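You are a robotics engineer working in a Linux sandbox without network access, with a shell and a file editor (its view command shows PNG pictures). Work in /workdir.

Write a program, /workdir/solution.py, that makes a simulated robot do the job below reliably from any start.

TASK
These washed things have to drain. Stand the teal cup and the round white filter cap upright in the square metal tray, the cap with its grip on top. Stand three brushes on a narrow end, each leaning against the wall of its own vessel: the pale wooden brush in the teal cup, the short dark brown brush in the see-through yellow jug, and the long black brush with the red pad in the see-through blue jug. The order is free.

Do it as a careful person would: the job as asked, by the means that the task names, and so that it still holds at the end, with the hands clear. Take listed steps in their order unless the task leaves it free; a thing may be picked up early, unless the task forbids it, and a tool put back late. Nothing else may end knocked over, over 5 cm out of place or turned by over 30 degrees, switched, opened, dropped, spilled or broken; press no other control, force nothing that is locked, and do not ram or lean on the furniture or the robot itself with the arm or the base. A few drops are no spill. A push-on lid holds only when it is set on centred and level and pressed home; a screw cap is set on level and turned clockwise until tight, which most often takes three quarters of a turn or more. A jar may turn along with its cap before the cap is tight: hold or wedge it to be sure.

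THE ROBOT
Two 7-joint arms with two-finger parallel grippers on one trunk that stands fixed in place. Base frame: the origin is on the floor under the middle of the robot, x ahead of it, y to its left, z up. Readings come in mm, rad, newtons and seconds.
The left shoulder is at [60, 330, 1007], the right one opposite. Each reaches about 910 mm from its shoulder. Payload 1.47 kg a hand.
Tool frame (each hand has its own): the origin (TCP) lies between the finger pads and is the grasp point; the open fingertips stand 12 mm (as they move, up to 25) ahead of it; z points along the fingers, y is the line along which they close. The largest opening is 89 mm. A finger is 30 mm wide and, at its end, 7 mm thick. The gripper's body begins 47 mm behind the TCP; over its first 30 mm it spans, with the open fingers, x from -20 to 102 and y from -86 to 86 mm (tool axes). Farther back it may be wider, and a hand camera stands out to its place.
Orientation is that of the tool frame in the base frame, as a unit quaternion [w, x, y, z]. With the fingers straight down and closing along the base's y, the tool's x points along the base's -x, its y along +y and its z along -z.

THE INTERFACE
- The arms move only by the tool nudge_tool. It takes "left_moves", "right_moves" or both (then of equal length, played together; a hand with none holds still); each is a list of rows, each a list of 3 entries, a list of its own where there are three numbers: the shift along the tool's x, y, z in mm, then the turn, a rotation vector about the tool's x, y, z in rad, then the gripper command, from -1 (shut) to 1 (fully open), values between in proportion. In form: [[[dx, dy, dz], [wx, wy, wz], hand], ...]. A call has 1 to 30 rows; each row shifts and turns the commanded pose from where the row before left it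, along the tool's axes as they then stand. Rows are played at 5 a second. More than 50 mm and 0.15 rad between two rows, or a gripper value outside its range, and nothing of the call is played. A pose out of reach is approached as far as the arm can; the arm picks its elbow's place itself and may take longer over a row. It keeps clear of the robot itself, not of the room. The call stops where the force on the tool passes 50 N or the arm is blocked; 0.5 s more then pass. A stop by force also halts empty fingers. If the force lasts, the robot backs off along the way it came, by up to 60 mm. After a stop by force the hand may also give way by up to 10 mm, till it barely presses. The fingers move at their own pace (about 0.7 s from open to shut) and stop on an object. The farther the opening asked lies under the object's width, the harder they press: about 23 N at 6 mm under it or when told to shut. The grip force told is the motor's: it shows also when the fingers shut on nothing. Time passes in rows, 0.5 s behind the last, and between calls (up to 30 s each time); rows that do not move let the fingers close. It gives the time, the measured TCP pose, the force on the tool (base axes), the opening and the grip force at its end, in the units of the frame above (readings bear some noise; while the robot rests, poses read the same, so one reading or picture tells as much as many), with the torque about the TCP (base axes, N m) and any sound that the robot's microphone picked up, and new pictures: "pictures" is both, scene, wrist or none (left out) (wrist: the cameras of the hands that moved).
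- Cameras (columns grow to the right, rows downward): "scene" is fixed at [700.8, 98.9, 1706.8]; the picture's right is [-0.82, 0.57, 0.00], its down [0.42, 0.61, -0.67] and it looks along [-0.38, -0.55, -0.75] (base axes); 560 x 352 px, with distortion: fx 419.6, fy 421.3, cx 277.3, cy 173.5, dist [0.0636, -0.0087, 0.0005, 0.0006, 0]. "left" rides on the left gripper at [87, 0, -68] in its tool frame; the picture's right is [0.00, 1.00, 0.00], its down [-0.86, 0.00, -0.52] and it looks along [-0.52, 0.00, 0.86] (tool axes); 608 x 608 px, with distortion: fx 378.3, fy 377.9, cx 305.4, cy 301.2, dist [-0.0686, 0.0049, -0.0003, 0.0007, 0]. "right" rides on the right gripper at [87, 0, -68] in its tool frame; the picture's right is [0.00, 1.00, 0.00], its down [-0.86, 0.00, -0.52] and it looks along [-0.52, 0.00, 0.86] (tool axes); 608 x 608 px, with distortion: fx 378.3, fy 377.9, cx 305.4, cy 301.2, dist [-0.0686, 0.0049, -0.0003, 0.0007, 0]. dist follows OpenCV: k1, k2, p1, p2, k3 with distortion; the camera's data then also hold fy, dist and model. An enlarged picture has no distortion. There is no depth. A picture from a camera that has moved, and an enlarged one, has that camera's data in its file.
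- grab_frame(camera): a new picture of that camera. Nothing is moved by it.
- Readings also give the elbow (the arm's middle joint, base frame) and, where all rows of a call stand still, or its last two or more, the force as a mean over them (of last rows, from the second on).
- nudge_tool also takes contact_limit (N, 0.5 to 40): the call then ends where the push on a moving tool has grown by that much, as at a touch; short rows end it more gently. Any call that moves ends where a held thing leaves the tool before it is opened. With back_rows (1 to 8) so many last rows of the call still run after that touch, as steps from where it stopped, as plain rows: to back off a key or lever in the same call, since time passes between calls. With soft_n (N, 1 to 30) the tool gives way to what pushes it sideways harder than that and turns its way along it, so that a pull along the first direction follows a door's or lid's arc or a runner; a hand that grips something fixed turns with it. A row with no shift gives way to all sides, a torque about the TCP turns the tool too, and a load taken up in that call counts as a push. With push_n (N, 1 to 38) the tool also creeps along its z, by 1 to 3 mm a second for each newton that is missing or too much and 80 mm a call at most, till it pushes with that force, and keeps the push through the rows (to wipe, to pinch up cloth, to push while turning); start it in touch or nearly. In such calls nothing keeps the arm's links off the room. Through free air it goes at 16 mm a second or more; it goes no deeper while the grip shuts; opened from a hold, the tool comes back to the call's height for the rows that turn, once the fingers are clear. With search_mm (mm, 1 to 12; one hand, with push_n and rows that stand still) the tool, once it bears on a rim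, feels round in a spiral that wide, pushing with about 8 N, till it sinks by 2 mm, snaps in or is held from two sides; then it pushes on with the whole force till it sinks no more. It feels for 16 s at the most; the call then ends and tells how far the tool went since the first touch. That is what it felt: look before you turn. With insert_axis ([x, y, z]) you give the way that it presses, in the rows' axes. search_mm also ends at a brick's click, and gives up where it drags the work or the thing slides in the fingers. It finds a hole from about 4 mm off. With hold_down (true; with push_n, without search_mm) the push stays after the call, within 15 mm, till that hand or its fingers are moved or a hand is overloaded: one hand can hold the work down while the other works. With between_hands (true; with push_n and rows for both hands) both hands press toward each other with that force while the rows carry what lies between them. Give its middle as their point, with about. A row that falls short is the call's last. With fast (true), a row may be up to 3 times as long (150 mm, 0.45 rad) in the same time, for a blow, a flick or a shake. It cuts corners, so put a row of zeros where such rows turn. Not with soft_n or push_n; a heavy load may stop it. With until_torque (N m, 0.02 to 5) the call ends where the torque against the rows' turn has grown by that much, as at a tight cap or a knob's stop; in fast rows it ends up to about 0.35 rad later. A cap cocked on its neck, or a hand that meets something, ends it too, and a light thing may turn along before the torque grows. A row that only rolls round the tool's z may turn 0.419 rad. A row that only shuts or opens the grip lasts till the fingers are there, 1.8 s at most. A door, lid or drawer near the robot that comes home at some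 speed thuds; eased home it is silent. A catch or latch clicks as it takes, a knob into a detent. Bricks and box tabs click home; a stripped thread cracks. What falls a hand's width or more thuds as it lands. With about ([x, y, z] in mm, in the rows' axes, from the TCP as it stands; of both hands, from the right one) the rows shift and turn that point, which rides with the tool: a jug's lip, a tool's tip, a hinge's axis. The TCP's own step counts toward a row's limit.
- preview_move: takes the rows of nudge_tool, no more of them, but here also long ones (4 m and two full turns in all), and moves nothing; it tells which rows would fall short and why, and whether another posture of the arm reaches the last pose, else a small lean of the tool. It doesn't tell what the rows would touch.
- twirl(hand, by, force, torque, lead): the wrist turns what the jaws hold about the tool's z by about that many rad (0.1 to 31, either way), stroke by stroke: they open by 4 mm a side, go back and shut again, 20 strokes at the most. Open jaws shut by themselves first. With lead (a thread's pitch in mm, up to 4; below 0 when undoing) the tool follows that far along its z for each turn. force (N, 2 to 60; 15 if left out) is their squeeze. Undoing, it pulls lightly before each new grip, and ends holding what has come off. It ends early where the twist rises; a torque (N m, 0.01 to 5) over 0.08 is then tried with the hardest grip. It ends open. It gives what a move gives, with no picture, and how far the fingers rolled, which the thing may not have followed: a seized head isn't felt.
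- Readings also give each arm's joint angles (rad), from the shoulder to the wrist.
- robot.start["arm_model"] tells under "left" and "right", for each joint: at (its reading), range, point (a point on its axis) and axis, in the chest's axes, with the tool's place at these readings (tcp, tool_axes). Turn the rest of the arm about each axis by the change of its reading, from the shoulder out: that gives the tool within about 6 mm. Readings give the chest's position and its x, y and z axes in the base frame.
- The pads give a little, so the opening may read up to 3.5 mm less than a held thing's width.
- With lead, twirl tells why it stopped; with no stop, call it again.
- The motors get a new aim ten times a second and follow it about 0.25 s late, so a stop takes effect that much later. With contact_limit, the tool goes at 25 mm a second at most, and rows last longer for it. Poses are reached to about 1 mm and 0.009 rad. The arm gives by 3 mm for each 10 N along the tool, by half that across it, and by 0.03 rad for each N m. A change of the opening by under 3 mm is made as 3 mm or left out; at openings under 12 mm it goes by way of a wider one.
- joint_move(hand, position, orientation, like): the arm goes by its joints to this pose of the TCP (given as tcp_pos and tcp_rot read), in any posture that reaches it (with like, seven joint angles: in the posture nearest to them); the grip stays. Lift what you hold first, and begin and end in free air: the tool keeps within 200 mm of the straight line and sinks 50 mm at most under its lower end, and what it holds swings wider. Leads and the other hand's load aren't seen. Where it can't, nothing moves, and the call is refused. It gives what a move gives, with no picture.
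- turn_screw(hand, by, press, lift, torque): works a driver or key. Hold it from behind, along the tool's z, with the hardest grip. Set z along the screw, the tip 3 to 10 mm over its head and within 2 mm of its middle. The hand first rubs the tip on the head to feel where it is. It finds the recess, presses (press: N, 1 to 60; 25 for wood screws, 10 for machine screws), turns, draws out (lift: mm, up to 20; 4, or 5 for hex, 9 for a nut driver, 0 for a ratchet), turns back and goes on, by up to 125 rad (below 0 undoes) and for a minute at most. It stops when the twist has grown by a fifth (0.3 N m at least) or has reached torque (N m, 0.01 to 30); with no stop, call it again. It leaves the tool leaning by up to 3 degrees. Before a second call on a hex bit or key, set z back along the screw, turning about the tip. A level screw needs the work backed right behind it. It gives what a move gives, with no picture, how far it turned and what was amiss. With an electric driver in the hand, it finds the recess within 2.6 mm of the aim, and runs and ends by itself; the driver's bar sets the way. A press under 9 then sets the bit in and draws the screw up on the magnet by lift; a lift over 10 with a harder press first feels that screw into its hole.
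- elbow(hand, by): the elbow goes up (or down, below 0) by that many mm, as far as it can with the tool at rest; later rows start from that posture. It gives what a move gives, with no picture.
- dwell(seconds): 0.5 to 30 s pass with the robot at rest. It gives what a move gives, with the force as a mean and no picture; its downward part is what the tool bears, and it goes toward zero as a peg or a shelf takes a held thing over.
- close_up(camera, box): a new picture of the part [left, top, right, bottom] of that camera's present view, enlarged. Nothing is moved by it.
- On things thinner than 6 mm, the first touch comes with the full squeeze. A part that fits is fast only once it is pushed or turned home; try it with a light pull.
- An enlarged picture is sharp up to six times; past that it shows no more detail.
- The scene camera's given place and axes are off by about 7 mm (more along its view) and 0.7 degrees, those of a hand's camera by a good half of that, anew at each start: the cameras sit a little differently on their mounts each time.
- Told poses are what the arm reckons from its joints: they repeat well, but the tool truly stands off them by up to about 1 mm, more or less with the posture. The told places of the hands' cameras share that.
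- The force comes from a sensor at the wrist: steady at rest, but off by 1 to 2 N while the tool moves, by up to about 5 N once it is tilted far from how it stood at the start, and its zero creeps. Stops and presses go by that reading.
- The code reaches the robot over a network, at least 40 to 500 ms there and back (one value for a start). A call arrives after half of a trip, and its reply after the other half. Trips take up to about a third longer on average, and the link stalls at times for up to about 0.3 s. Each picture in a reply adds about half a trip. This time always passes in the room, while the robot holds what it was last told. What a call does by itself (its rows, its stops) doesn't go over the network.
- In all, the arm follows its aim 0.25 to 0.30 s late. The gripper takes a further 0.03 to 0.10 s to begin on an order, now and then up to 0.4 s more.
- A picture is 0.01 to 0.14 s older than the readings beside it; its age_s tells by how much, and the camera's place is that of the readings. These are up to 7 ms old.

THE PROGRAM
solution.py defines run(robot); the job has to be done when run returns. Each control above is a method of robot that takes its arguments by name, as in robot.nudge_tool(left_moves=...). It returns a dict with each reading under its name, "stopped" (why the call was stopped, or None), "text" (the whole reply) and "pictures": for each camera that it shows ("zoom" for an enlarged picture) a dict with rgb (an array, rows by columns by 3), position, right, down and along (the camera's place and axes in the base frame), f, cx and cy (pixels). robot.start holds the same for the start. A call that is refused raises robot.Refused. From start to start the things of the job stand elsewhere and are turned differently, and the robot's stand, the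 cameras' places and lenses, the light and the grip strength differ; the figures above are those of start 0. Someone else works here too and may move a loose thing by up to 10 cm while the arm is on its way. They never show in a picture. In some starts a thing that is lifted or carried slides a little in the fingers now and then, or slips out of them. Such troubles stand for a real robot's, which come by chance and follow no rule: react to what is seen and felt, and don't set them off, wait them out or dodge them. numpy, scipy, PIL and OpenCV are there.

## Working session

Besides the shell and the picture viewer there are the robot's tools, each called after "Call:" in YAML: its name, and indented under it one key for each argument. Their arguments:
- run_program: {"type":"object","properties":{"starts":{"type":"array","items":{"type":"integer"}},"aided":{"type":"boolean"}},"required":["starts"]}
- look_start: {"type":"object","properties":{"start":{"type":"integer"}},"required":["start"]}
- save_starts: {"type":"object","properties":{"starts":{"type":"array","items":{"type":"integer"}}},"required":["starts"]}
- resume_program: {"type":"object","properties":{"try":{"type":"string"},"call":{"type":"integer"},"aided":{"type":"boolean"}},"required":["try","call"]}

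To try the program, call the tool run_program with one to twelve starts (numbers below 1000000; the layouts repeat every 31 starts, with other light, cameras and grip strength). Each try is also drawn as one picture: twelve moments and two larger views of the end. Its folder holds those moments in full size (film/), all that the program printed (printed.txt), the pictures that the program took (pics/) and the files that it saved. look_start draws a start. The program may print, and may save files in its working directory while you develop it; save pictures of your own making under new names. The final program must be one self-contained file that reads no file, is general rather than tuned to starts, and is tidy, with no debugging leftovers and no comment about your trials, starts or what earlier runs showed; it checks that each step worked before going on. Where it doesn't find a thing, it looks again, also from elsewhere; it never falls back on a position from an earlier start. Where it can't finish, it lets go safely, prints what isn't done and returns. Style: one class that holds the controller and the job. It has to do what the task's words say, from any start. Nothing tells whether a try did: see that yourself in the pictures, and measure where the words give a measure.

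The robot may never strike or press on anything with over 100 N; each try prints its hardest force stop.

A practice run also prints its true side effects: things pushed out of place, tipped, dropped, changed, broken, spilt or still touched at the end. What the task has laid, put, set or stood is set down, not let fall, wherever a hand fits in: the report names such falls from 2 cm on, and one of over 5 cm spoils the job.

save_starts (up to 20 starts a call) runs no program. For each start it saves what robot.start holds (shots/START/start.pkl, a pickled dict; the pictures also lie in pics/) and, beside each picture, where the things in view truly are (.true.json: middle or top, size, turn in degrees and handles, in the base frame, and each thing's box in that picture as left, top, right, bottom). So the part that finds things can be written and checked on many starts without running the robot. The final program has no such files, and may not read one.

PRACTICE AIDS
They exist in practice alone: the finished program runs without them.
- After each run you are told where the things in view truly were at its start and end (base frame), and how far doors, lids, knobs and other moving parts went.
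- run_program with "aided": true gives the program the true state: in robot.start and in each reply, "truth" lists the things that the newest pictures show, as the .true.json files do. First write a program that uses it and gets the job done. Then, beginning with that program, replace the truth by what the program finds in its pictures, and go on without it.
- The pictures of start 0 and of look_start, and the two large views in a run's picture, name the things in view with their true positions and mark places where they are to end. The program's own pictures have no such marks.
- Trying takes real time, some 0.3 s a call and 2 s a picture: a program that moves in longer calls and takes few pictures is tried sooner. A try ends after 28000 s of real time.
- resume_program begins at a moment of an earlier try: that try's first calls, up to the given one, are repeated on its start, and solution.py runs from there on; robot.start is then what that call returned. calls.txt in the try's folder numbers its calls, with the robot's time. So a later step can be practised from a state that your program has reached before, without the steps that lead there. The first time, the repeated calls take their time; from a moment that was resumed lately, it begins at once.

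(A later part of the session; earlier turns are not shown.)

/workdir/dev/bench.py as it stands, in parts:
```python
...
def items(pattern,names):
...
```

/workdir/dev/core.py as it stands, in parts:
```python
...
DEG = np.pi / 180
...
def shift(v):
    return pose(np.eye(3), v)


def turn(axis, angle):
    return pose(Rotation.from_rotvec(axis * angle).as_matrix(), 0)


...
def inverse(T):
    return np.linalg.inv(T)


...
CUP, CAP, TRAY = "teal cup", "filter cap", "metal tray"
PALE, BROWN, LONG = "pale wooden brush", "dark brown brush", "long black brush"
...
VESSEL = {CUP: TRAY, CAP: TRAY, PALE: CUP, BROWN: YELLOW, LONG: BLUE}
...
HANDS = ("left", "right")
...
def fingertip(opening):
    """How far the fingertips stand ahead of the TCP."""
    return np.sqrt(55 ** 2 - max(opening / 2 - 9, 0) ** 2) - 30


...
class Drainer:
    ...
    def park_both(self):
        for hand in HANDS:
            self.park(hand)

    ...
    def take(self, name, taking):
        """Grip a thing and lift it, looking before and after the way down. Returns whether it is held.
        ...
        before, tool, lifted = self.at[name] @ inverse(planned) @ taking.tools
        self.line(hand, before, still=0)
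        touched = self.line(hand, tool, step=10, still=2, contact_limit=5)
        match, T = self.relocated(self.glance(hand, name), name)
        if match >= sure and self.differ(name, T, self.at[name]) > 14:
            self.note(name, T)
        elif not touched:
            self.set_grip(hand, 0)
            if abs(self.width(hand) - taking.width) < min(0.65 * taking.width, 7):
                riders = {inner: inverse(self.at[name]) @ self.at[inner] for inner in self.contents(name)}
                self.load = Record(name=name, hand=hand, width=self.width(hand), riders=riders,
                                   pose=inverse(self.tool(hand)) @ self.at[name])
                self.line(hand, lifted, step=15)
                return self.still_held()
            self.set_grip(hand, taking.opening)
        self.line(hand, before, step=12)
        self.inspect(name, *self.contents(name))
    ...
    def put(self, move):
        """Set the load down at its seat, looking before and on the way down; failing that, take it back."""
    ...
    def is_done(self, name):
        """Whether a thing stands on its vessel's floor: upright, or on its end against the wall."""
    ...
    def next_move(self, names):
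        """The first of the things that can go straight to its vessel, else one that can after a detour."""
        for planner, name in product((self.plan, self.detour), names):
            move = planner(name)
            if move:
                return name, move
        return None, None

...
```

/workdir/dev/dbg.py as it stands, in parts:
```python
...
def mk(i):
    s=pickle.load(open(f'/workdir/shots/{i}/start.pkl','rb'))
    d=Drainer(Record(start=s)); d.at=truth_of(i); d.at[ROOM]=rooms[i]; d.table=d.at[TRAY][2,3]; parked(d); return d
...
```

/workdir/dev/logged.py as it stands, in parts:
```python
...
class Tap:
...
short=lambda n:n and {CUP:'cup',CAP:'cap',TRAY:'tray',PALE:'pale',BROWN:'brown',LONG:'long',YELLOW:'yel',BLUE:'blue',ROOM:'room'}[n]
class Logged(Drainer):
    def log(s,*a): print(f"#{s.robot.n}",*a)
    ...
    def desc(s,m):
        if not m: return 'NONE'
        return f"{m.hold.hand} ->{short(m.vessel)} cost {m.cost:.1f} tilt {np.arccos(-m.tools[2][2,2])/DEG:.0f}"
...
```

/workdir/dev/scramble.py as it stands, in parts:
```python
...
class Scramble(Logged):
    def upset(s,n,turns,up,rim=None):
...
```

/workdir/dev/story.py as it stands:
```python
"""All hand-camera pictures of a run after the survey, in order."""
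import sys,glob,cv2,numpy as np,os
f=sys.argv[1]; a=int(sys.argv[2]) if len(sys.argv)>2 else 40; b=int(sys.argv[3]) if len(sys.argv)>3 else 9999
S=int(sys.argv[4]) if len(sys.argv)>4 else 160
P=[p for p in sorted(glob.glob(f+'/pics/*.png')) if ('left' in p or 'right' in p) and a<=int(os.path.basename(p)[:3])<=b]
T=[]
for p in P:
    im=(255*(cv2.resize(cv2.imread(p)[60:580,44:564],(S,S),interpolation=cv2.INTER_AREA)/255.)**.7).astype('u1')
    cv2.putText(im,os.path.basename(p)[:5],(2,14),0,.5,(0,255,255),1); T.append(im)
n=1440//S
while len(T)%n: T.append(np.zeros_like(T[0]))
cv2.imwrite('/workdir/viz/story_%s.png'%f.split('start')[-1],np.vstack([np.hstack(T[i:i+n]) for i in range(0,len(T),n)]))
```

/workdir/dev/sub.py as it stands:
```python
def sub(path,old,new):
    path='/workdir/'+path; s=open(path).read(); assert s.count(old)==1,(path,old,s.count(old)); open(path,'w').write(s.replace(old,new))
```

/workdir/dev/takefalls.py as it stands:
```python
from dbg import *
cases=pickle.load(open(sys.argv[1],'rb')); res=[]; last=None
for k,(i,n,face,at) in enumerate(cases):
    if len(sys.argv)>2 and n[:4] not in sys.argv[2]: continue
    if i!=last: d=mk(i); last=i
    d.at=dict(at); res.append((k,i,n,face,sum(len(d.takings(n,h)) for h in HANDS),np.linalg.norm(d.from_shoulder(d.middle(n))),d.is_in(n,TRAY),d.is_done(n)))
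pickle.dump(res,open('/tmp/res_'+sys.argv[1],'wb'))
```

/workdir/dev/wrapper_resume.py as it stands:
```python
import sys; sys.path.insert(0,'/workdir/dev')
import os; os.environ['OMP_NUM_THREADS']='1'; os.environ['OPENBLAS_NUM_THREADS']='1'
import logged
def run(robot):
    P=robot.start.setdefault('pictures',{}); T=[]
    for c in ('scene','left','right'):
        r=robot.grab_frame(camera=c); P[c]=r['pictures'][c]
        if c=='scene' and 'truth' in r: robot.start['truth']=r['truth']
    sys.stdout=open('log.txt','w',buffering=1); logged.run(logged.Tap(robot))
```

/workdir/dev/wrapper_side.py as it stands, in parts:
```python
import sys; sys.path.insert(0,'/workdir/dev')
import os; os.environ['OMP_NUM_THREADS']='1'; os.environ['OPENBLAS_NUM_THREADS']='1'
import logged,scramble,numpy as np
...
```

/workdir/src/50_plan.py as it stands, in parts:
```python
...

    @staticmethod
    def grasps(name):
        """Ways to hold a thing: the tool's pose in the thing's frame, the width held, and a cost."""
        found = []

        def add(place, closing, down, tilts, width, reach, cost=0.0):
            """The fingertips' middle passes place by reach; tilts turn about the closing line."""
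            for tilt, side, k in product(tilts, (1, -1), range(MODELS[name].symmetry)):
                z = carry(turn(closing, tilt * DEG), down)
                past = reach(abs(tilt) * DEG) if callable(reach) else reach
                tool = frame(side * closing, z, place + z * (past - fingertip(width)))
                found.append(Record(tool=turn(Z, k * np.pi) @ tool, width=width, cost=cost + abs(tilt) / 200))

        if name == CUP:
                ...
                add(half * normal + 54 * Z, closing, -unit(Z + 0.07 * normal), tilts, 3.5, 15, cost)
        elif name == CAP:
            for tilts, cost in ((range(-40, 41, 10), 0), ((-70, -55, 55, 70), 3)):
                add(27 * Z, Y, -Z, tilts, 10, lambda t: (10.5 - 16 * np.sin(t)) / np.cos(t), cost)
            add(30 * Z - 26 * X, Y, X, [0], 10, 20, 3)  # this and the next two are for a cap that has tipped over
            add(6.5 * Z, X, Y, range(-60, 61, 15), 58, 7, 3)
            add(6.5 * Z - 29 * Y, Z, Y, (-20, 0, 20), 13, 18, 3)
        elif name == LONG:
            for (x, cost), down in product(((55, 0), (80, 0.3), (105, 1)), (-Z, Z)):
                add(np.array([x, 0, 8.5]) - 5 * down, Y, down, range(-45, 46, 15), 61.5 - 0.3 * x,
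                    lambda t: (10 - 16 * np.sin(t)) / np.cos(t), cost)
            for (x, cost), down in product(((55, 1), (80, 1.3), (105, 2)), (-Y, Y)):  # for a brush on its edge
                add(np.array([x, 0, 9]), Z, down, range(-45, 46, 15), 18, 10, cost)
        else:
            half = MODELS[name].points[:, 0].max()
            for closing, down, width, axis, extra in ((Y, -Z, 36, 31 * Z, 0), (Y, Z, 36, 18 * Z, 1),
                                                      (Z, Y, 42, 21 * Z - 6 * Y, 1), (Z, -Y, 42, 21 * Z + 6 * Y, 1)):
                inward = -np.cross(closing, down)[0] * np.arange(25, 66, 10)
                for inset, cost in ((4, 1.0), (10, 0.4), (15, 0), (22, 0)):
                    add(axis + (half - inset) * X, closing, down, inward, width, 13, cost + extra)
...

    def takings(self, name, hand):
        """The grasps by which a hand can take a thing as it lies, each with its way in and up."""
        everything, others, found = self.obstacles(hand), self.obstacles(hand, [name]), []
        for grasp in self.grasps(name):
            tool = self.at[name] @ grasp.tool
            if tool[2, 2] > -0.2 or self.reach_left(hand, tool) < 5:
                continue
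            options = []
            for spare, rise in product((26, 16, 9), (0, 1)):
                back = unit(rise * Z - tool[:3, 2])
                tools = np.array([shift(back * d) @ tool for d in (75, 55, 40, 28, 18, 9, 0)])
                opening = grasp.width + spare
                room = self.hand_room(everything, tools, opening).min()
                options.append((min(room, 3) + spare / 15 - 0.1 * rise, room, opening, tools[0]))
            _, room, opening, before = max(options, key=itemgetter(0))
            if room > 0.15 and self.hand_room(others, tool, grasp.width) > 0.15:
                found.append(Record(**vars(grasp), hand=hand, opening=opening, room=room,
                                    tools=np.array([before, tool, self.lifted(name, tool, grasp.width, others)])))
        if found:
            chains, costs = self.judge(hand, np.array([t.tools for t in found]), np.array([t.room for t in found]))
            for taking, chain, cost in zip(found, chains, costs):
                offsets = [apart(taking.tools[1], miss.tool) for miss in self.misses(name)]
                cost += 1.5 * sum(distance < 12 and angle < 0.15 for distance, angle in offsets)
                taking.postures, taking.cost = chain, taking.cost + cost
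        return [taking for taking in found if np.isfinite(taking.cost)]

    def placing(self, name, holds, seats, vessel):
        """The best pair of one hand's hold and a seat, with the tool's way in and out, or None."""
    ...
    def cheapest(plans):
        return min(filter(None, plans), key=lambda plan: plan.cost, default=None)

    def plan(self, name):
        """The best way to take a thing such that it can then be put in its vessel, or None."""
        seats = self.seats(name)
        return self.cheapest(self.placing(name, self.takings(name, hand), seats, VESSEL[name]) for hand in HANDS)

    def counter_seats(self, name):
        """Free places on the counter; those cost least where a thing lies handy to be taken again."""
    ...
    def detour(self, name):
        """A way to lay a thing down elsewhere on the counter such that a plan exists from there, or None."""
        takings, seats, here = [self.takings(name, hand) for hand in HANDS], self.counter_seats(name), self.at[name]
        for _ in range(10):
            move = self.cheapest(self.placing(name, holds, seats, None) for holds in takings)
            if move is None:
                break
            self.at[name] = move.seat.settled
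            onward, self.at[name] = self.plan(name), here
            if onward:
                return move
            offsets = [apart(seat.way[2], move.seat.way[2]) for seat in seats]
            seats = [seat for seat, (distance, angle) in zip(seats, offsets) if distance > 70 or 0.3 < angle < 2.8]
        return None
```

```bash
cd /workdir; cat > /tmp/e.py <<'EOF'
from sub import sub
f='src/50_plan.py'
sub(f,'''            for (x, cost), down in product(((55, 0), (80, 0.3), (105, 1)), (-Z, Z)):
                add(np.array([x, 0, 8.5]) - 5 * down, Y, down, range(-45, 46, 15), 61.5 - 0.3 * x,
''','''            for (x, cost), down in product(((55, 0), (80, 0.3), (105, 1), (-40, 3), (-90, 3)), (-Z, Z)):
                add(np.array([x, 0, 8.5]) - 5 * down, Y, down, range(-45, 46, 15), min(61.5 - 0.3 * x, 59),
''')
sub(f,'''product(((55, 1), (80, 1.3), (105, 2)), (-Y, Y)):  # for a brush on its edge''','''product(((55, 1), (80, 1.3), (105, 2), (-70, 4)), (-Y, Y)):  # a brush on its edge''')
sub(f,'''    @staticmethod
    def play_in(''','''    def skewed_grasps(self, name):
        """Grasps that lean sideways over one fingertip. They get a thing out of a tight spot, but it may roll."""
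        found = []
        for grasp, side, lean in product(self.grasps(name), (1, -1), (12, 20, 28)):
            if grasp.width * np.sin(lean * DEG) < (21 if name in (PALE, BROWN) else 8):  # the other tip still bears
                tip = shift([0, side * grasp.width / 2, fingertip(grasp.width)])
                found.append(Record(tool=grasp.tool @ tip @ turn(X, side * lean * DEG) @ inverse(tip),
                                    width=grasp.width, cost=grasp.cost + 4 + lean / 6))
        return found

    @staticmethod
    def play_in(''')
sub(f,'''    def takings(self, name, hand):
        """The grasps by which a hand can take a thing as it lies, each with its way in and up."""''','''    def takings(self, name, hand, grasps):
        """Those grasps by which a hand can take a thing as it lies, each with its way in and up."""''')
sub(f,'''        for grasp in self.grasps(name):
            tool = self.at[name]''','''        for grasp in grasps:
            tool = self.at[name]''')
sub(f,'''        seats = self.seats(name)
        return self.cheapest(self.placing(name, self.takings(name, hand), seats, VESSEL[name]) for hand in HANDS)
''','''        seats, takings = self.seats(name), [self.takings(name, hand, self.grasps(name)) for hand in HANDS]
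        return self.cheapest(self.placing(name, holds, seats, VESSEL[name]) for holds in takings)
''')
sub(f,'''        takings, seats, here = [self.takings(name, hand) for hand in HANDS], self.counter_seats(name), self.at[name]
''','''        takings = [self.takings(name, hand, self.grasps(name) + self.skewed_grasps(name)) for hand in HANDS]
        seats, here = self.counter_seats(name), self.at[name]
''')
EOF
PYTHONPATH=dev:$PYTHONPATH python /tmp/e.py; bash dev/build.sh; awk 'length>120' dev/core.py; grep -n "takings(" dev/*.py | grep -v "final_\|core.py\|plan_with"; cat dev/scramble.py; cd dev; cat > finishfalls.py <<'EOF'
from dbg import *
bad=([('1448',22,BROWN,(90,0,0),pickle.load(open('at1448.pkl','rb')))]+pickle.load(open('falls_bad.pkl','rb')))
bad=[b for b in bad if b[2][:4] in sys.argv[2]][int(sys.argv[1])::2]
def todo_of(d): return [n for n,v in VESSEL.items() if not d.is_done(n) and (v!=CUP or d.is_done(CUP))]
for key,i,name,face,at in bad:
    d=mk(i); d.at=dict(at); t=time.time(); out=[]
    for k in range(9):
        if d.is_done(name): break
        n,m=d.next_move(todo_of(d))
        if not m: break
        out.append(f'{n[:4]}{"" if m.vessel else "*"}{m.cost:.0f}'); d.at[n]=getattr(m.seat,'settled',m.seat.way[2])
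    print(key,name[:4],tuple(map(int,face)),*out,'' if d.is_done(name) else 'STUCK',f'{time.time()-t:.0f}s',flush=True)
EOF
(python finishfalls.py 0 dark,long,pale >/tmp/s0 & python finishfalls.py 1 dark,long,pale > /tmp/s1; wait); sort -k2,5 /tmp/s0 /tmp/s1
```

```text
dev/c1448.py:14:    d.grasps=g; print(dx,k,[len(d.takings(BROWN,h)) for h in HANDS])
dev/exp2.py:7:            t=min(self.takings(n,h),key=pick); self.grip[h]=t.opening; old=self.at[n]
dev/offfall2.py:12:    return ' '.join(out)+f' STUCK takings={[len(d.takings(name,h)) for h in HANDS]} seats={len(d.counter_seats(name))}'
dev/rake.py:8:        o=f'{s.hand} c{s.cost:.1f} way {w[:2].round()} tilt {np.arccos(-s.tools[1][2,2])/DEG:.0f} takings {sum(len(d.takings(n,h)) for h in HANDS)}'
dev/scramble.py:14:            m=s.cheapest(s.placing(n,s.takings(n,h),seats,None) for h in HANDS); s.log('UPSET',short(n),s.desc(m))
dev/skew.py:17:        d.grasps=g; o.append(f'{k}={sum(len(d.takings(n,h)) for h in HANDS)}')
dev/skew2.py:20:        d.grasps=g; o.append(f'{k}={sum(len(d.takings(n,h)) for h in HANDS)}')
dev/t1.py:5:    seats=d.counter_seats(n); tk=[d.takings(n,h) for h in HANDS]; print(i,len(seats),[len(t) for t in tk])
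dev/takefalls.py:6:    d.at=dict(at); res.append((k,i,n,face,sum(len(d.takings(n,h)) for h in HANDS),np.linalg.norm(d.from_shoulder(d.middle(n))),d.is_in(n,TRAY),d.is_done(n)))
"""Development only: lay things on other faces or on edges, forget them, then do the job."""
from logged import *
class Scramble(Logged):
    def upset(s,n,turns,up,rim=None):
        seats=[]
        if rim is None:
            base=[x for x in s.counter_seats(n) if x.way[2][2,2]>.99]; base=sorted(base,key=lambda x:x.cost+s.rng.random()*2)[:150]
            for b,R in product(base,turns):
                T=b.way[2]; rest=shift(up*Z)@s.laid(n,T@R,carry(T,MODELS[n].middle)); seats.append(Record(way=np.array([shift(u*Z)@rest for u in (50,14,0)]),cost=2*s.rng.random()))
        else:
            for k,x,a in product(range(4),(-40,0,40),range(0,360,45)):
                rest=s.at[TRAY]@turn(Z,k*np.pi/2)@shift([x,99+rim,52])@turn(Z,a*DEG); seats.append(Record(way=np.array([shift(u*Z)@rest for u in (50,14,0)]),cost=2*s.rng.random()))
        for _ in range(3):
            m=s.cheapest(s.placing(n,s.takings(n,h),seats,None) for h in HANDS); s.log('UPSET',short(n),s.desc(m))
            if not m: return
            if s.take(n,m.hold):
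                h=m.hold.hand; s.travel(h,m.tools[0],m.postures[0])
                if not s.still_held(): return
                s.line(h,m.tools[1]); s.line(h,shift(-10*Z)@m.tools[2],step=1,contact_limit=3); s.release((m.tools[3]-m.tools[2])[:3,3]); s.set_grip(h,OPEN); p=s.middle(n); s.park(h); del s.at[n]; s.recover(n,p*[1,1,0]+(s.table+20)*Z); return
            s.park_both()
    def survey(s):
        super().survey(); s.rng=np.random.default_rng(int(abs(s.state['clock'])*10)); k=int(os.getcwd().split('start')[-1])%4
        side=[turn(X,a*DEG) for a in (55,-55)]; back=[turn(Y,a*DEG) for a in (120,-120)]
        if k==0: s.upset(PALE,side,18); s.upset(BROWN,back,5)
        if k==1: s.upset(BROWN,side,18); s.upset(PALE,back,5)
        if k==2: s.upset(CAP,None,0,-8); s.upset(LONG,[turn(Y,-120*DEG)],5)
        if k==3: s.upset(CUP,None,0,14); s.upset(CAP,[turn(a,d*DEG) for a in (X,Y) for d in (85,-85)],18)
        s.log('SCRAMBLED')
import os
a235 dark (0, 0, 0) long1 STUCK 10s
a530 dark (0, 0, 0) long1 STUCK 8s
a730 dark (0, 0, 0) long2 dark*9 dark2  22s
a780 dark (0, 0, 0) long1 dark*11 dark3  32s
b335 dark (0, 0, 0) long1 dark*8 dark2  28s
a434 dark (0, 90, 0) long1 dark*13 dark13  24s
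a89 dark (0, 90, 0) long1 dark*12 dark11  27s
a133 dark (180, 0, 0) long1 dark*12 dark6  29s
a338 dark (180, 0, 0) long1 dark*14 dark7  21s
a383 dark (180, 0, 0) long1 dark*13 dark6  30s
a733 dark (180, 0, 0) long2 dark*14 dark7  30s
b138 dark (180, 0, 0) long1 dark*12 dark6  28s
b733 dark (180, 0, 0) long1 dark*11 dark7  30s
b83 dark (180, 0, 0) long1 dark*11 dark7  27s
1448 dark (90, 0, 0) long1 dark*16 dark9  22s
a31 dark (90, 0, 0) long1 dark*18 dark9  31s
a536 dark (90, 0, 0) long1 dark*14 dark12  21s
a537 dark (90, 0, 0) long1 dark*14 dark12  27s
a787 dark (90, 0, 0) long1 dark*11 dark10  32s
a87 dark (90, 0, 0) long1 dark*12 dark11  27s
b287 dark (90, 0, 0) long1 dark*16 dark9  35s
b437 dark (90, 0, 0) long1 STUCK 16s
b581 dark (90, 0, 0) long1 dark*12 dark9  28s
b641 dark (90, 0, 0) dark*11 dark9  28s
b647 dark (90, 0, 0) dark*11 dark10  31s
b736 dark (90, 0, 0) long1 dark*12 dark12  26s
b737 dark (90, 0, 0) long1 dark*18 dark12  21s
a195 long (0, 0, 0) long*7 long2  7s
a697 long (0, 0, 0) long*7 long2  8s
b147 long (0, 0, 0) long*9 long1  9s
b40 long (0, 0, 0) long*7 long2  10s
b547 long (0, 0, 0) long*7 long3  10s
a141 long (180, 0, 0) long*11 long1  21s
a248 long (90, 0, 0) STUCK 4s
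b98 long (90, 0, 0) STUCK 3s
b120 pale (0, 0, 0) dark5 long1 pale*9 pale4  25s
```

```bash
cd /workdir; sed -i 's/s.takings(n,h)/s.takings(n,h,s.grasps(n))/' dev/scramble.py; sed -i 's/d.takings(n,h)/d.takings(n,h,d.grasps(n))/' dev/takefalls.py; sed -i 's/d.takings(name,h)/d.takings(name,h,d.grasps(name))/' dev/offfall2.py; cp dev/wrapper_resume.py solution.py; sed -n 138,168p runs/039_start1448/calls.txt | tr '\n' ';'
```

```text
138 293.6 s nudge_tool;139 293.7 s grab_frame;140 294.0 s close_up;141 295.2 s nudge_tool;142 299.2 s nudge_tool;143 299.3 s grab_frame;144 299.6 s close_up;145 301.5 s nudge_tool;146 303.2 s nudge_tool;147 305.9 s nudge_tool;148 307.5 s nudge_tool;149 310.7 s nudge_tool;150 315.3 s nudge_tool;151 315.4 s close_up;152 318.7 s nudge_tool;153 318.9 s grab_frame;154 322.0 s nudge_tool;155 322.1 s grab_frame;156 328.5 s nudge_tool;157 328.6 s grab_frame;158 332.7 s nudge_tool;159 333.9 s joint_move;160 341.5 s close_up;161 341.7 s close_up;162 341.9 s close_up;163 350.1 s nudge_tool;164 350.2 s grab_frame;165 350.4 s close_up;166 351.9 s nudge_tool;167 355.9 s nudge_tool;168 356.3 s grab_frame;
```

Call:
resume_program:
  try: "039_start1448"
  call: 159
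  aided: true

```text
start 1448: the program ran to its end; ended at 950 s after 257 calls; force stops 0; side effects: none; picture: runs/040_start1448/film.png
truly, at the start (base frame, mm): clothes brush middle [509.0, -90.0, 913.0], turned 88.0 degrees; catch jug middle [785.0, -20.0, 960.0], turned 125.0 degrees; suede brush middle [618.0, 46.0, 923.0], turned -49.0 degrees; measuring jug middle [697.0, 203.0, 952.0], turned -39.0 degrees; steam water cup middle [618.0, -106.0, 935.0], turned -2.0 degrees; steel tray middle [733.0, -290.0, 925.0], turned -2.0 degrees; pump filter middle [568.0, -352.0, 921.0], turned -139.0 degrees; collar brush middle [534.0, -264.0, 923.0], turned -2.0 degrees
truly, at the end (base frame, mm): clothes brush middle [765.0, -46.0, 1027.0], turned -158.0 degrees; catch jug middle [785.0, -20.0, 960.0], turned 125.0 degrees; suede brush middle [688.0, 217.0, 955.0], turned -133.0 degrees; measuring jug middle [698.0, 203.0, 952.0], turned -40.0 degrees; steam water cup middle [683.0, -288.0, 939.0], turned -91.0 degrees; steel tray middle [733.0, -290.0, 925.0], turned -2.0 degrees; pump filter middle [793.0, -236.0, 925.0], turned -151.0 degrees; collar brush middle [699.0, -291.0, 969.0], turned 179.0 degrees
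truly, parts that move: detergent pump slides from 0 (shut) to 18 (open) mm: -0 at the start, -0 to -0 on the way, -0 at the end; softener pump slides from 0 (shut) to 18 (open) mm: -0 at the start, -0 to -0 on the way, -0 at the end; water distiller switch turns from -7 (shut) to 7 (open) degrees: -7 at the start, -7 to -7 on the way, -7 at the end; water distiller head turns from 0 (shut) to 100 (open) degrees: -0 at the start, -0 to -0 on the way, -0 at the end; dial turns from 0 (shut) to 355 (open) degrees: 0 at the start, 0 to 0 on the way, 0 at the end; oxy bleach pump slides from 0 (shut) to 18 (open) mm: -0 at the start, -0 to -0 on the way, -0 at the end; top rag chest drawer slides from 0 (shut) to 475 (open) mm: 0 at the start, 0 to 0 on the way, 0 at the end; second rag chest drawer slides from 0 (shut) to 475 (open) mm: 0 at the start, 0 to 0 on the way, 0 at the end
```

Call:
resume_program:
  try: "038_start1436"
  call: 172
  aided: true

```text
start 1436: the program ran to its end; ended at 663 s after 81 calls; force stops 0; side effects: none; picture: runs/041_start1436/film.png
truly, at the start (base frame, mm): clothes brush middle [370.0, -447.0, 904.0], turned 46.0 degrees; catch jug middle [616.0, -561.0, 951.0], turned -145.0 degrees; suede brush middle [554.0, -411.0, 914.0], turned 155.0 degrees; measuring jug middle [671.0, -358.0, 943.0], turned -60.0 degrees; steam water cup middle [441.0, -532.0, 926.0], turned -44.0 degrees; steel tray middle [403.0, -745.0, 916.0], turned -44.0 degrees; pump filter middle [165.0, -612.0, 912.0], turned -31.0 degrees; collar brush middle [272.0, -592.0, 914.0], turned -44.0 degrees
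truly, at the end (base frame, mm): clothes brush middle [603.0, -563.0, 1018.0], turned -154.0 degrees; catch jug middle [615.0, -560.0, 951.0], turned -144.0 degrees; suede brush middle [672.0, -341.0, 946.0], turned -2.0 degrees; measuring jug middle [673.0, -357.0, 943.0], turned -60.0 degrees; steam water cup middle [383.0, -706.0, 930.0], turned -133.0 degrees; steel tray middle [403.0, -745.0, 916.0], turned -44.0 degrees; pump filter middle [483.0, -745.0, 916.0], turned 165.0 degrees; collar brush middle [395.0, -717.0, 959.0], turned -43.0 degrees
truly, parts that move: softener pump slides from 0 (shut) to 18 (open) mm: -0 at the start, -0 to -0 on the way, -0 at the end; detergent pump slides from 0 (shut) to 18 (open) mm: -0 at the start, -0 to -0 on the way, -0 at the end; oxy bleach pump slides from 0 (shut) to 18 (open) mm: -0 at the start, -0 to -0 on the way, -0 at the end; dial turns from 0 (shut) to 355 (open) degrees: 0 at the start, 0 to 0 on the way, 0 at the end; top rag chest drawer slides from 0 (shut) to 475 (open) mm: 0 at the start, 0 to 0 on the way, 0 at the end; second rag chest drawer slides from 0 (shut) to 475 (open) mm: 0 at the start, 0 to 0 on the way, 0 at the end; water distiller switch turns from -7 (shut) to 7 (open) degrees: -7 at the start, -7 to -7 on the way, -7 at the end; water distiller head turns from 0 (shut) to 100 (open) degrees: -0 at the start, -0 to -0 on the way, -0 at the end
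```

```bash
cd /workdir; cp dev/final_v6.py solution.py; grep -v "   see\|inspect\|seat shift" runs/040_start1448/log.txt | cut -c1-170; echo; grep -v "   see\|inspect\|seat shift" runs/041_start1436/log.txt | cut -c1-170; python dev/story.py runs/041_start1436
```

```text
#1 counter found
#32    fallen pale 0.59 e(-0,1,3) tilt 77/76
#46 survey table 903.1 room moved 34 0.01 room cupe(0,-1,1) traye(3,-0,0) longe(0,-1,0) yele(1,1,1) bluee(0,2,1) cape(1,-0,1) browne(-12,-3,4) tilt 0/90 palee(-2,1,-4) ti
#46 PLAN long left ->blue cost 1.2 tilt 103 of brown long
#54    grip 0 -> 45.6 28.1N
#55   take True
#58    load long prior m0.41 e(-2,-0,5) tilt 102/102 APPLIED e(0,0,-0) tilt 103/102
#62    load long prior m0.50 e(1,-0,-1) tilt 103/102 
#65    grip 68 -> 67.6 0.1N touch=True dz0.1
#75   put long done
#78 PLAN brown left ->None cost 13.3 tilt 25 of brown
#86    grip 0 -> 26.5 27.9N
#87    grip 62 -> 61.5 0.1N
#96  RECOVER brown
#104    fallen brown 0.48 e(-1,2,1) tilt 90/90
#104   take False
#107 PLAN brown left ->None cost 16.3 tilt 28 of brown
#115    grip 0 -> 26.9 25.5N
#116    grip 68 -> 67.6 0.1N
#125  RECOVER brown
#134    fallen brown 0.50 e(-1,2,1) tilt 90/90
#134   take False
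#137 PLAN brown left ->None cost 16.8 tilt 25 of brown
#145    grip 0 -> 46.8 27.5N
#146   take True
#149    load brown prior m0.37 e(-1,4,2) tilt 90/90 
#153    load brown prior m0.36 e(-1,4,1) tilt 90/90 
#156    grip 69 -> 68.5 0.0N touch=True dz1.6
#165  RECOVER brown
#173    fallen brown 0.46 e(-0,1,1) tilt 90/90
#173   put brown NOT DONE
#176 PLAN brown left ->yel cost 9.3 tilt 25 of brown
#184    grip 0 -> 42.0 28.3N
#185   take True
#186    STOP left stopped in row 8 (left hand): the held thing left the tool; the commanded pose is now the measured one [0.4, 0.3, 0.5]
#186    TRAVEL left stopped in row 8 (left hand): the held thing left the tool; the commanded pose is now the measured one
#188  RECOVER brown
#198    fallen brown 0.54 e(0,2,1) tilt 90/90
#198   DROPPED at call 186 [621.7  90.2 103.8]
#198   put brown NOT DONE
#201 PLAN brown left ->yel cost 8.7 tilt 25 of brown
#209    grip 0 -> 42.4 28.3N
#210   take True
#213    load brown prior m0.37 e(0,-0,2) tilt 90/89 APPLIED e(1,1,-0) tilt 90/89
#217    load brown prior m0.42 e(0,1,-0) tilt 90/90 
#220    grip 47 -> 47.2 0.0N touch=True dz-1.0
#230   put brown done
#233 PLAN None NONE of
#254 PLAN None NONE of
#254 END pale est L14b F-2 G-1 true L14b F1 G0
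#254 END brown est L20s F-4 G2 true L1s F-1 G11
#254 END long est L14k F0 G-1 true L14k F1 G1
end clock 949.5 cpu 220

#1 counter found
#25    fallen pale 0.59 e(-1,-2,2) tilt 76/76
#25    fallen brown 0.50 e(2,-2,-2) tilt 76/74
#25    fallen long 0.55 e(1,-3,1) tilt 90/90
#30 survey table 893.8 room moved 22 0.01 room cupe(-1,-3,1) traye(1,-3,-0) yele(3,-1,1) bluee(1,-3,0) cape(1,-2,1) palee(-1,-1,-4) tilt 76/76 browne(2,-1,-4) tilt 76/74 
#30 PLAN long right ->blue cost 1.1 tilt 88 of long
#38    grip 0 -> 45.3 27.7N
#39   take True
#42    load long prior m0.57 e(2,1,1) tilt 102/102 
#46    load long prior m0.52 e(2,1,1) tilt 103/103 
#49    grip 67 -> 67.2 0.1N touch=True dz2.6
#57   put long done
#60 PLAN None NONE of
#78 PLAN None NONE of
#78 END pale est L14b F-1 G-0 true L14b F-0 G-0
#78 END brown est L15b F-3 G0 true L16b F1 G-0
#78 END long est L14k F1 G-0 true L14k F1 G3
end clock 662.7 cpu 421
```

```bash
cd /workdir; python dev/story.py runs/040_start1448 85 400; cat dev/story.py; ls runs/040_start1448/film | tail -4
```

```text
"""All hand-camera pictures of a run after the survey, in order."""
import sys,glob,cv2,numpy as np,os
f=sys.argv[1]; a=int(sys.argv[2]) if len(sys.argv)>2 else 40; b=int(sys.argv[3]) if len(sys.argv)>3 else 9999
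S=int(sys.argv[4]) if len(sys.argv)>4 else 160
P=[p for p in sorted(glob.glob(f+'/pics/*.png')) if ('left' in p or 'right' in p) and a<=int(os.path.basename(p)[:3])<=b]
T=[]
for p in P:
    im=(255*(cv2.resize(cv2.imread(p)[60:580,44:564],(S,S),interpolation=cv2.INTER_AREA)/255.)**.7).astype('u1')
    cv2.putText(im,os.path.basename(p)[:5],(2,14),0,.5,(0,255,255),1); T.append(im)
n=1440//S
while len(T)%n: T.append(np.zeros_like(T[0]))
cv2.imwrite('/workdir/viz/story_%s.png'%f.split('start')[-1],np.vstack([np.hstack(T[i:i+n]) for i in range(0,len(T),n)]))
08_528s.png
09_682s.png
10_896s.png
11_950s.png
```

View /workdir/viz/story_1448.png

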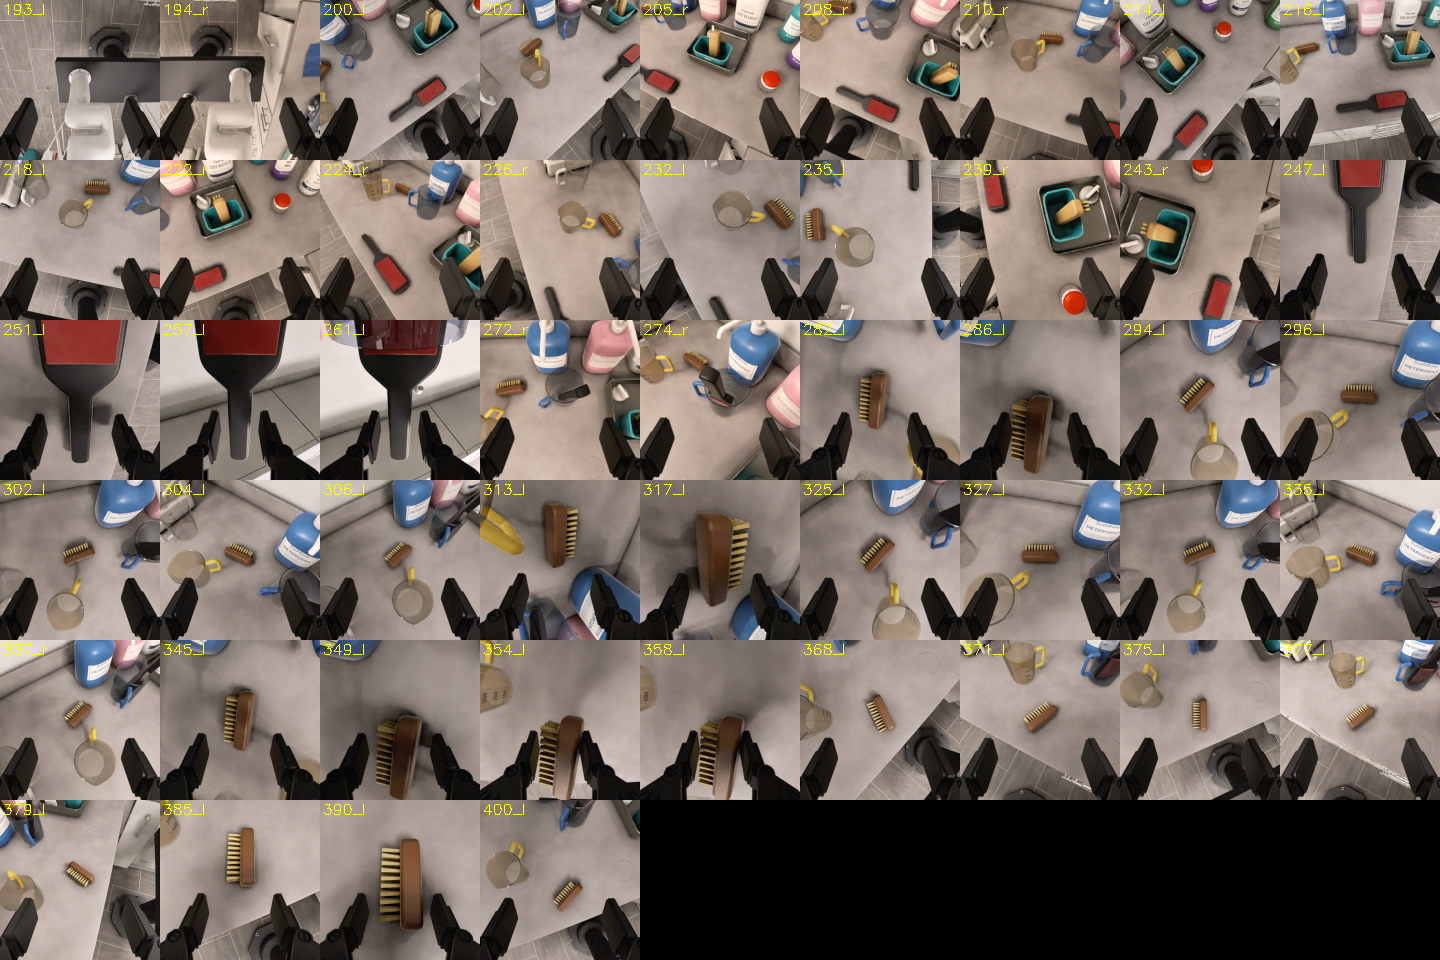

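```bash
cd /workdir; python dev/story.py runs/040_start1448 405 999 288; cat > /tmp/e.py <<'EOF'
from sub import sub
f='src/50_plan.py'
sub(f,'''        """Ways to hold a thing: the tool's pose in the thing's frame, the width held, and a cost."""''','''        """Ways to hold a thing: the tool's pose in the thing's frame, the width held and its slack, and a cost."""''')
sub(f,'''                found.append(Record(tool=turn(Z, k * np.pi) @ tool, width=width, cost=cost + abs(tilt) / 200))
''','''                found.append(Record(tool=turn(Z, k * np.pi) @ tool, width=width, slack=min(0.65 * width, 7),
                                    cost=cost + abs(tilt) / 200))
''')
sub(f,'''width=grasp.width, cost=grasp.cost + 4 + lean / 6))''','''width=grasp.width, slack=0.5 * grasp.width, cost=grasp.cost + 4 + lean / 6))''')
sub('src/60_job.py','min(0.65 * taking.width, 7):','taking.slack:')
EOF
PYTHONPATH=dev:$PYTHONPATH python /tmp/e.py; bash dev/build.sh; awk 'length>120' dev/core.py
cat > dev/wrapper_skew.py <<'EOF'
import sys; sys.path.insert(0,'/workdir/dev')
import os; os.environ['OMP_NUM_THREADS']='1'; os.environ['OPENBLAS_NUM_THREADS']='1'
import logged,scramble,numpy as np
from core import turn,X,Y,DEG,BROWN,PALE,LONG,HANDS
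class Skew(scramble.Scramble):
    def force(s,n,grasps,tag):
        if n not in s.at: return
        for g in grasps: g.cost=g.cost*0.3+2*s.rng.random()
        seats=s.counter_seats(n)
        for x in seats: x.cost+=s.rng.random()
        m=s.cheapest(s.placing(n,s.takings(n,h,grasps),seats,None) for h in HANDS)
        s.log('FORCE',logged.short(n),tag,s.desc(m),'up',s.at[n][2,:3],m and (m.hold.tool[:3,3],m.hold.tool[:3,2],m.hold.width))
        if m and s.take(n,m.hold): s.put(m)
        s.park_both(); s.tries=[]
    def survey(s):
        logged.Logged.survey(s); k=int(os.getcwd().split('start')[-1]); s.rng=np.random.default_rng(k)
        if k%4==1: s.upset(BROWN,[turn(Y,a*DEG) for a in (120,-120)],5)
        if k%4>1: s.upset(BROWN,[turn(X,a*DEG) for a in (55,-55)],18)
        for j in (0,1,2,2): s.force(BROWN,s.skewed_grasps(BROWN)[j::3],(12,20,28)[j])
        s.force(LONG,[g for g in s.grasps(LONG) if g.tool[0,3]<0],'head')
        s.log('SCRAMBLED'); raise SystemError
def run(robot):
    sys.stdout=open('log.txt','w',buffering=1); logged.run(logged.Tap(robot),Skew)
EOF
cp dev/wrapper_skew.py solution.py
```

```text
(no output)
```

View /workdir/viz/story_1448.png

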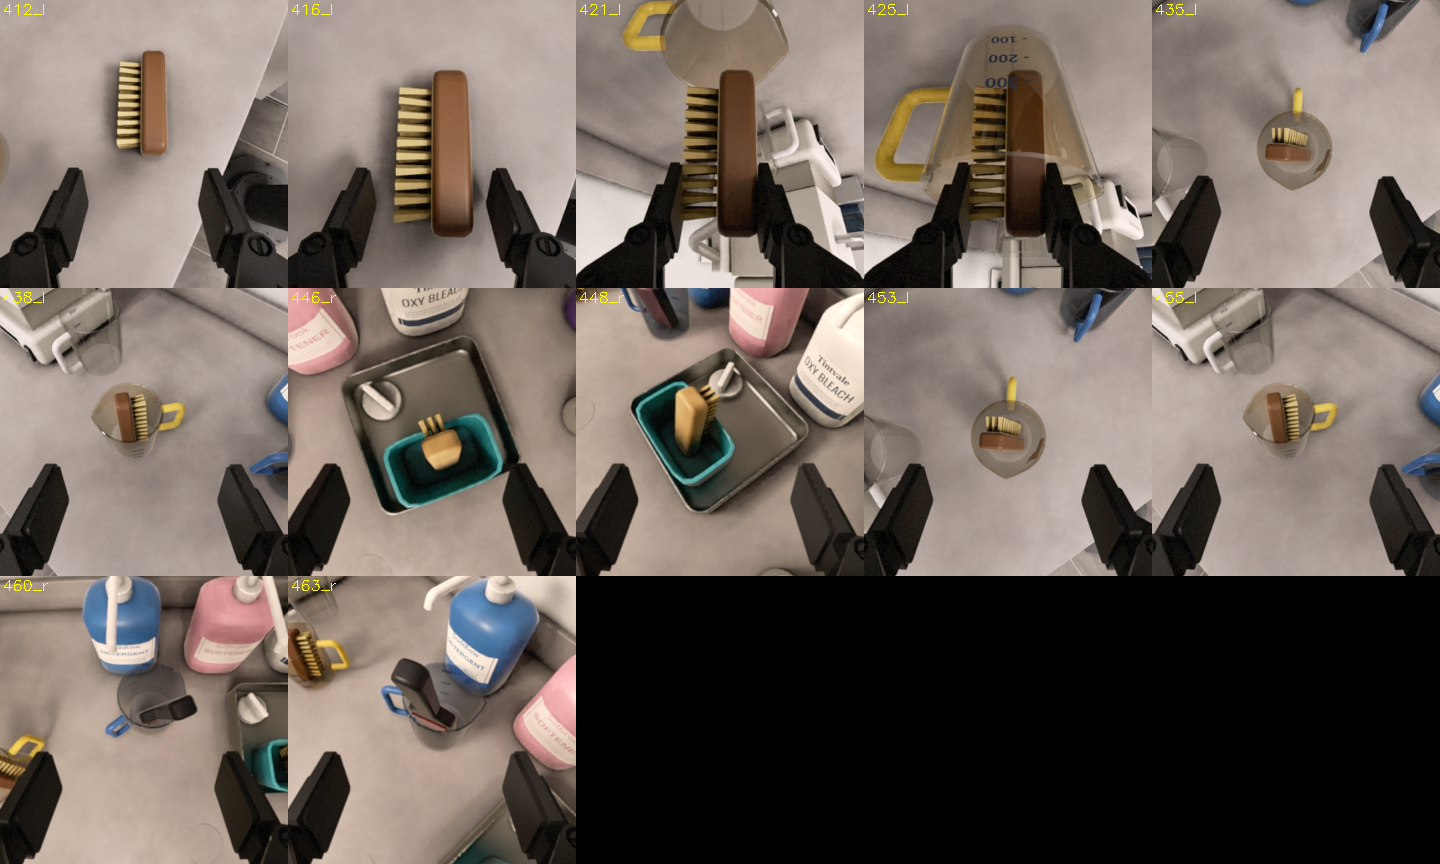

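Call:
run_program:
  starts: [8,9,22,23]
  aided: true

```text
start 8: the program ran to its end; ended at 310 s after 133 calls; force stops 0; side effects: none; picture: runs/042_start8/film.png
truly, at the start (base frame, mm): clothes brush middle [540.0, -94.0, 902.0], turned 90.0 degrees; catch jug middle [788.0, 0.0, 949.0], turned -85.0 degrees; suede brush middle [613.0, 54.0, 912.0], turned 93.0 degrees; measuring jug middle [766.0, 179.0, 941.0], turned -42.0 degrees; steam water cup middle [650.0, -106.0, 924.0], turned 0.0 degrees; steel tray middle [771.0, -323.0, 914.0], turned -76.0 degrees; pump filter middle [576.0, -340.0, 910.0], turned 80.0 degrees; collar brush middle [570.0, -266.0, 912.0], turned 0.0 degrees
truly, at the end (base frame, mm): clothes brush middle [540.0, -94.0, 902.0], turned 90.0 degrees; catch jug middle [788.0, 0.0, 949.0], turned -85.0 degrees; suede brush middle [557.0, 286.0, 909.0], turned 167.0 degrees; measuring jug middle [766.0, 179.0, 941.0], turned -42.0 degrees; steam water cup middle [650.0, -106.0, 924.0], turned 0.0 degrees; steel tray middle [771.0, -323.0, 914.0], turned -76.0 degrees; pump filter middle [576.0, -340.0, 910.0], turned 80.0 degrees; collar brush middle [570.0, -266.0, 912.0], turned 0.0 degrees
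truly, parts that move: detergent pump slides from 0 (shut) to 18 (open) mm: -0 at the start, -0 to -0 on the way, -0 at the end; softener pump slides from 0 (shut) to 18 (open) mm: -0 at the start, -0 to -0 on the way, -0 at the end; water distiller switch turns from -7 (shut) to 7 (open) degrees: -7 at the start, -7 to -7 on the way, -7 at the end; dial turns from 0 (shut) to 355 (open) degrees: 0 at the start, 0 to 0 on the way, 0 at the end; oxy bleach pump slides from 0 (shut) to 18 (open) mm: -0 at the start, -0 to -0 on the way, -0 at the end; water distiller head turns from 0 (shut) to 100 (open) degrees: -0 at the start, -0 to -0 on the way, -0 at the end; top rag chest drawer slides from 0 (shut) to 475 (open) mm: 0 at the start, 0 to 0 on the way, 0 at the end; second rag chest drawer slides from 0 (shut) to 475 (open) mm: 0 at the start, 0 to 0 on the way, 0 at the end

start 9: the program ran to its end; ended at 520 s after 225 calls; force stops 0; side effects: none; picture: runs/042_start9/film.png
truly, at the start (base frame, mm): clothes brush middle [532.0, -41.0, 915.0], turned 89.0 degrees; catch jug middle [809.0, -24.0, 962.0], turned 111.0 degrees; suede brush middle [634.0, 101.0, 926.0], turned -47.0 degrees; measuring jug middle [706.0, 281.0, 955.0], turned -62.0 degrees; steam water cup middle [642.0, -55.0, 938.0], turned -1.0 degrees; steel tray middle [767.0, -283.0, 927.0], turned -170.0 degrees; pump filter middle [569.0, -291.0, 924.0], turned -125.0 degrees; collar brush middle [560.0, -214.0, 926.0], turned -1.0 degrees
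truly, at the end (base frame, mm): clothes brush middle [532.0, -41.0, 915.0], turned 89.0 degrees; catch jug middle [809.0, -24.0, 962.0], turned 111.0 degrees; suede brush middle [580.0, 214.0, 926.0], turned 167.0 degrees; measuring jug middle [706.0, 281.0, 955.0], turned -62.0 degrees; steam water cup middle [642.0, -55.0, 938.0], turned -1.0 degrees; steel tray middle [767.0, -283.0, 927.0], turned -170.0 degrees; pump filter middle [569.0, -291.0, 924.0], turned -125.0 degrees; collar brush middle [560.0, -214.0, 926.0], turned -1.0 degrees; denim patch middle [267.0, -607.0, 906.0], its own corners [[200.0, -682.0, 906.0], [338.0, -673.0, 907.0], [332.0, -535.0, 906.0], [196.0, -545.0, 908.0]], 100% lying open; descaling vinegar bottle cap middle [554.0, -694.0, 1105.0], turned -151.0 degrees
truly, parts that move: dial turns from 0 (shut) to 355 (open) degrees: 0 at the start, 0 to 0 on the way, 0 at the end; detergent pump slides from 0 (shut) to 18 (open) mm: -0 at the start, -0 to -0 on the way, -0 at the end; softener pump slides from 0 (shut) to 18 (open) mm: -0 at the start, -0 to -0 on the way, -0 at the end; water distiller switch turns from -7 (shut) to 7 (open) degrees: -7 at the start, -7 to -7 on the way, -7 at the end; oxy bleach pump slides from 0 (shut) to 18 (open) mm: -0 at the start, -0 to -0 on the way, -0 at the end; water distiller head turns from 0 (shut) to 100 (open) degrees: -0 at the start, -0 to -0 on the way, -0 at the end; top rag chest drawer slides from 0 (shut) to 475 (open) mm: 0 at the start, 0 to 0 on the way, 0 at the end; right detergent cupboard door turns from 0 (shut) to 108 (open) degrees: 0 at the start, 0 to 0 on the way, 0 at the end

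start 22: the program ran to its end; ended at 392 s after 174 calls; force stops 0; side effects: none; picture: runs/042_start22/film.png
truly, at the start (base frame, mm): clothes brush middle [509.0, -90.0, 913.0], turned 88.0 degrees; catch jug middle [785.0, -20.0, 960.0], turned 125.0 degrees; suede brush middle [618.0, 46.0, 923.0], turned -49.0 degrees; measuring jug middle [697.0, 203.0, 952.0], turned -39.0 degrees; steam water cup middle [618.0, -106.0, 935.0], turned -2.0 degrees; steel tray middle [733.0, -290.0, 925.0], turned -2.0 degrees; pump filter middle [568.0, -352.0, 921.0], turned -139.0 degrees; collar brush middle [534.0, -264.0, 923.0], turned -2.0 degrees
truly, at the end (base frame, mm): clothes brush middle [509.0, -90.0, 913.0], turned 88.0 degrees; catch jug middle [785.0, -20.0, 960.0], turned 125.0 degrees; suede brush middle [554.0, 233.0, 920.0], turned -20.0 degrees; measuring jug middle [697.0, 203.0, 952.0], turned -39.0 degrees; steam water cup middle [618.0, -106.0, 935.0], turned -2.0 degrees; steel tray middle [733.0, -290.0, 925.0], turned -2.0 degrees; pump filter middle [568.0, -352.0, 921.0], turned -139.0 degrees; collar brush middle [534.0, -264.0, 923.0], turned -2.0 degrees
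truly, parts that move: detergent pump slides from 0 (shut) to 18 (open) mm: -0 at the start, -0 to -0 on the way, -0 at the end; softener pump slides from 0 (shut) to 18 (open) mm: -0 at the start, -0 to -0 on the way, -0 at the end; water distiller switch turns from -7 (shut) to 7 (open) degrees: -7 at the start, -7 to -7 on the way, -7 at the end; dial turns from 0 (shut) to 355 (open) degrees: 0 at the start, 0 to 0 on the way, 0 at the end; oxy bleach pump slides from 0 (shut) to 18 (open) mm: -0 at the start, -0 to -0 on the way, -0 at the end; water distiller head turns from 0 (shut) to 100 (open) degrees: -0 at the start, -0 to -0 on the way, -0 at the end; top rag chest drawer slides from 0 (shut) to 475 (open) mm: 0 at the start, 0 to 0 on the way, 0 at the end

start 23: the program ran to its end; ended at 435 s after 193 calls; force stops 0; side effects: none; picture: runs/042_start23/film.png
truly, at the start (base frame, mm): clothes brush middle [523.0, -39.0, 914.0], turned 90.0 degrees; catch jug middle [782.0, 9.0, 961.0], turned 0.0 degrees; suede brush middle [643.0, 89.0, 924.0], turned 0.0 degrees; measuring jug middle [692.0, 280.0, 953.0], turned 14.0 degrees; steam water cup middle [634.0, -24.0, 936.0], turned -99.0 degrees; steel tray middle [728.0, -269.0, 926.0], turned 179.0 degrees; pump filter middle [563.0, -301.0, 922.0], turned 0.0 degrees; collar brush middle [553.0, -211.0, 924.0], turned 0.0 degrees
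truly, at the end (base frame, mm): clothes brush middle [523.0, -39.0, 914.0], turned 90.0 degrees; catch jug middle [782.0, 9.0, 961.0], turned 0.0 degrees; suede brush middle [542.0, 265.0, 921.0], turned 174.0 degrees; measuring jug middle [692.0, 280.0, 953.0], turned 14.0 degrees; steam water cup middle [634.0, -24.0, 936.0], turned -99.0 degrees; steel tray middle [728.0, -269.0, 926.0], turned 179.0 degrees; pump filter middle [563.0, -301.0, 922.0], turned 0.0 degrees; collar brush middle [553.0, -211.0, 924.0], turned 0.0 degrees; denim patch middle [265.0, -608.0, 905.0], its own corners [[199.0, -684.0, 904.0], [336.0, -672.0, 905.0], [330.0, -535.0, 905.0], [193.0, -546.0, 906.0]], 100% lying open
truly, parts that move: dial turns from 0 (shut) to 355 (open) degrees: 0 at the start, 0 to 0 on the way, 0 at the end; detergent pump slides from 0 (shut) to 18 (open) mm: -0 at the start, -0 to -0 on the way, -0 at the end; softener pump slides from 0 (shut) to 18 (open) mm: -0 at the start, -0 to -0 on the way, -0 at the end; water distiller head turns from 0 (shut) to 100 (open) degrees: -0 at the start, -0 to -0 on the way, -0 at the end; water distiller switch turns from -7 (shut) to 7 (open) degrees: -7 at the start, -7 to -7 on the way, -7 at the end; oxy bleach pump slides from 0 (shut) to 18 (open) mm: -0 at the start, -0 to -0 on the way, -0 at the end; top rag chest drawer slides from 0 (shut) to 475 (open) mm: 0 at the start, 0 to 0 on the way, 0 at the end
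```

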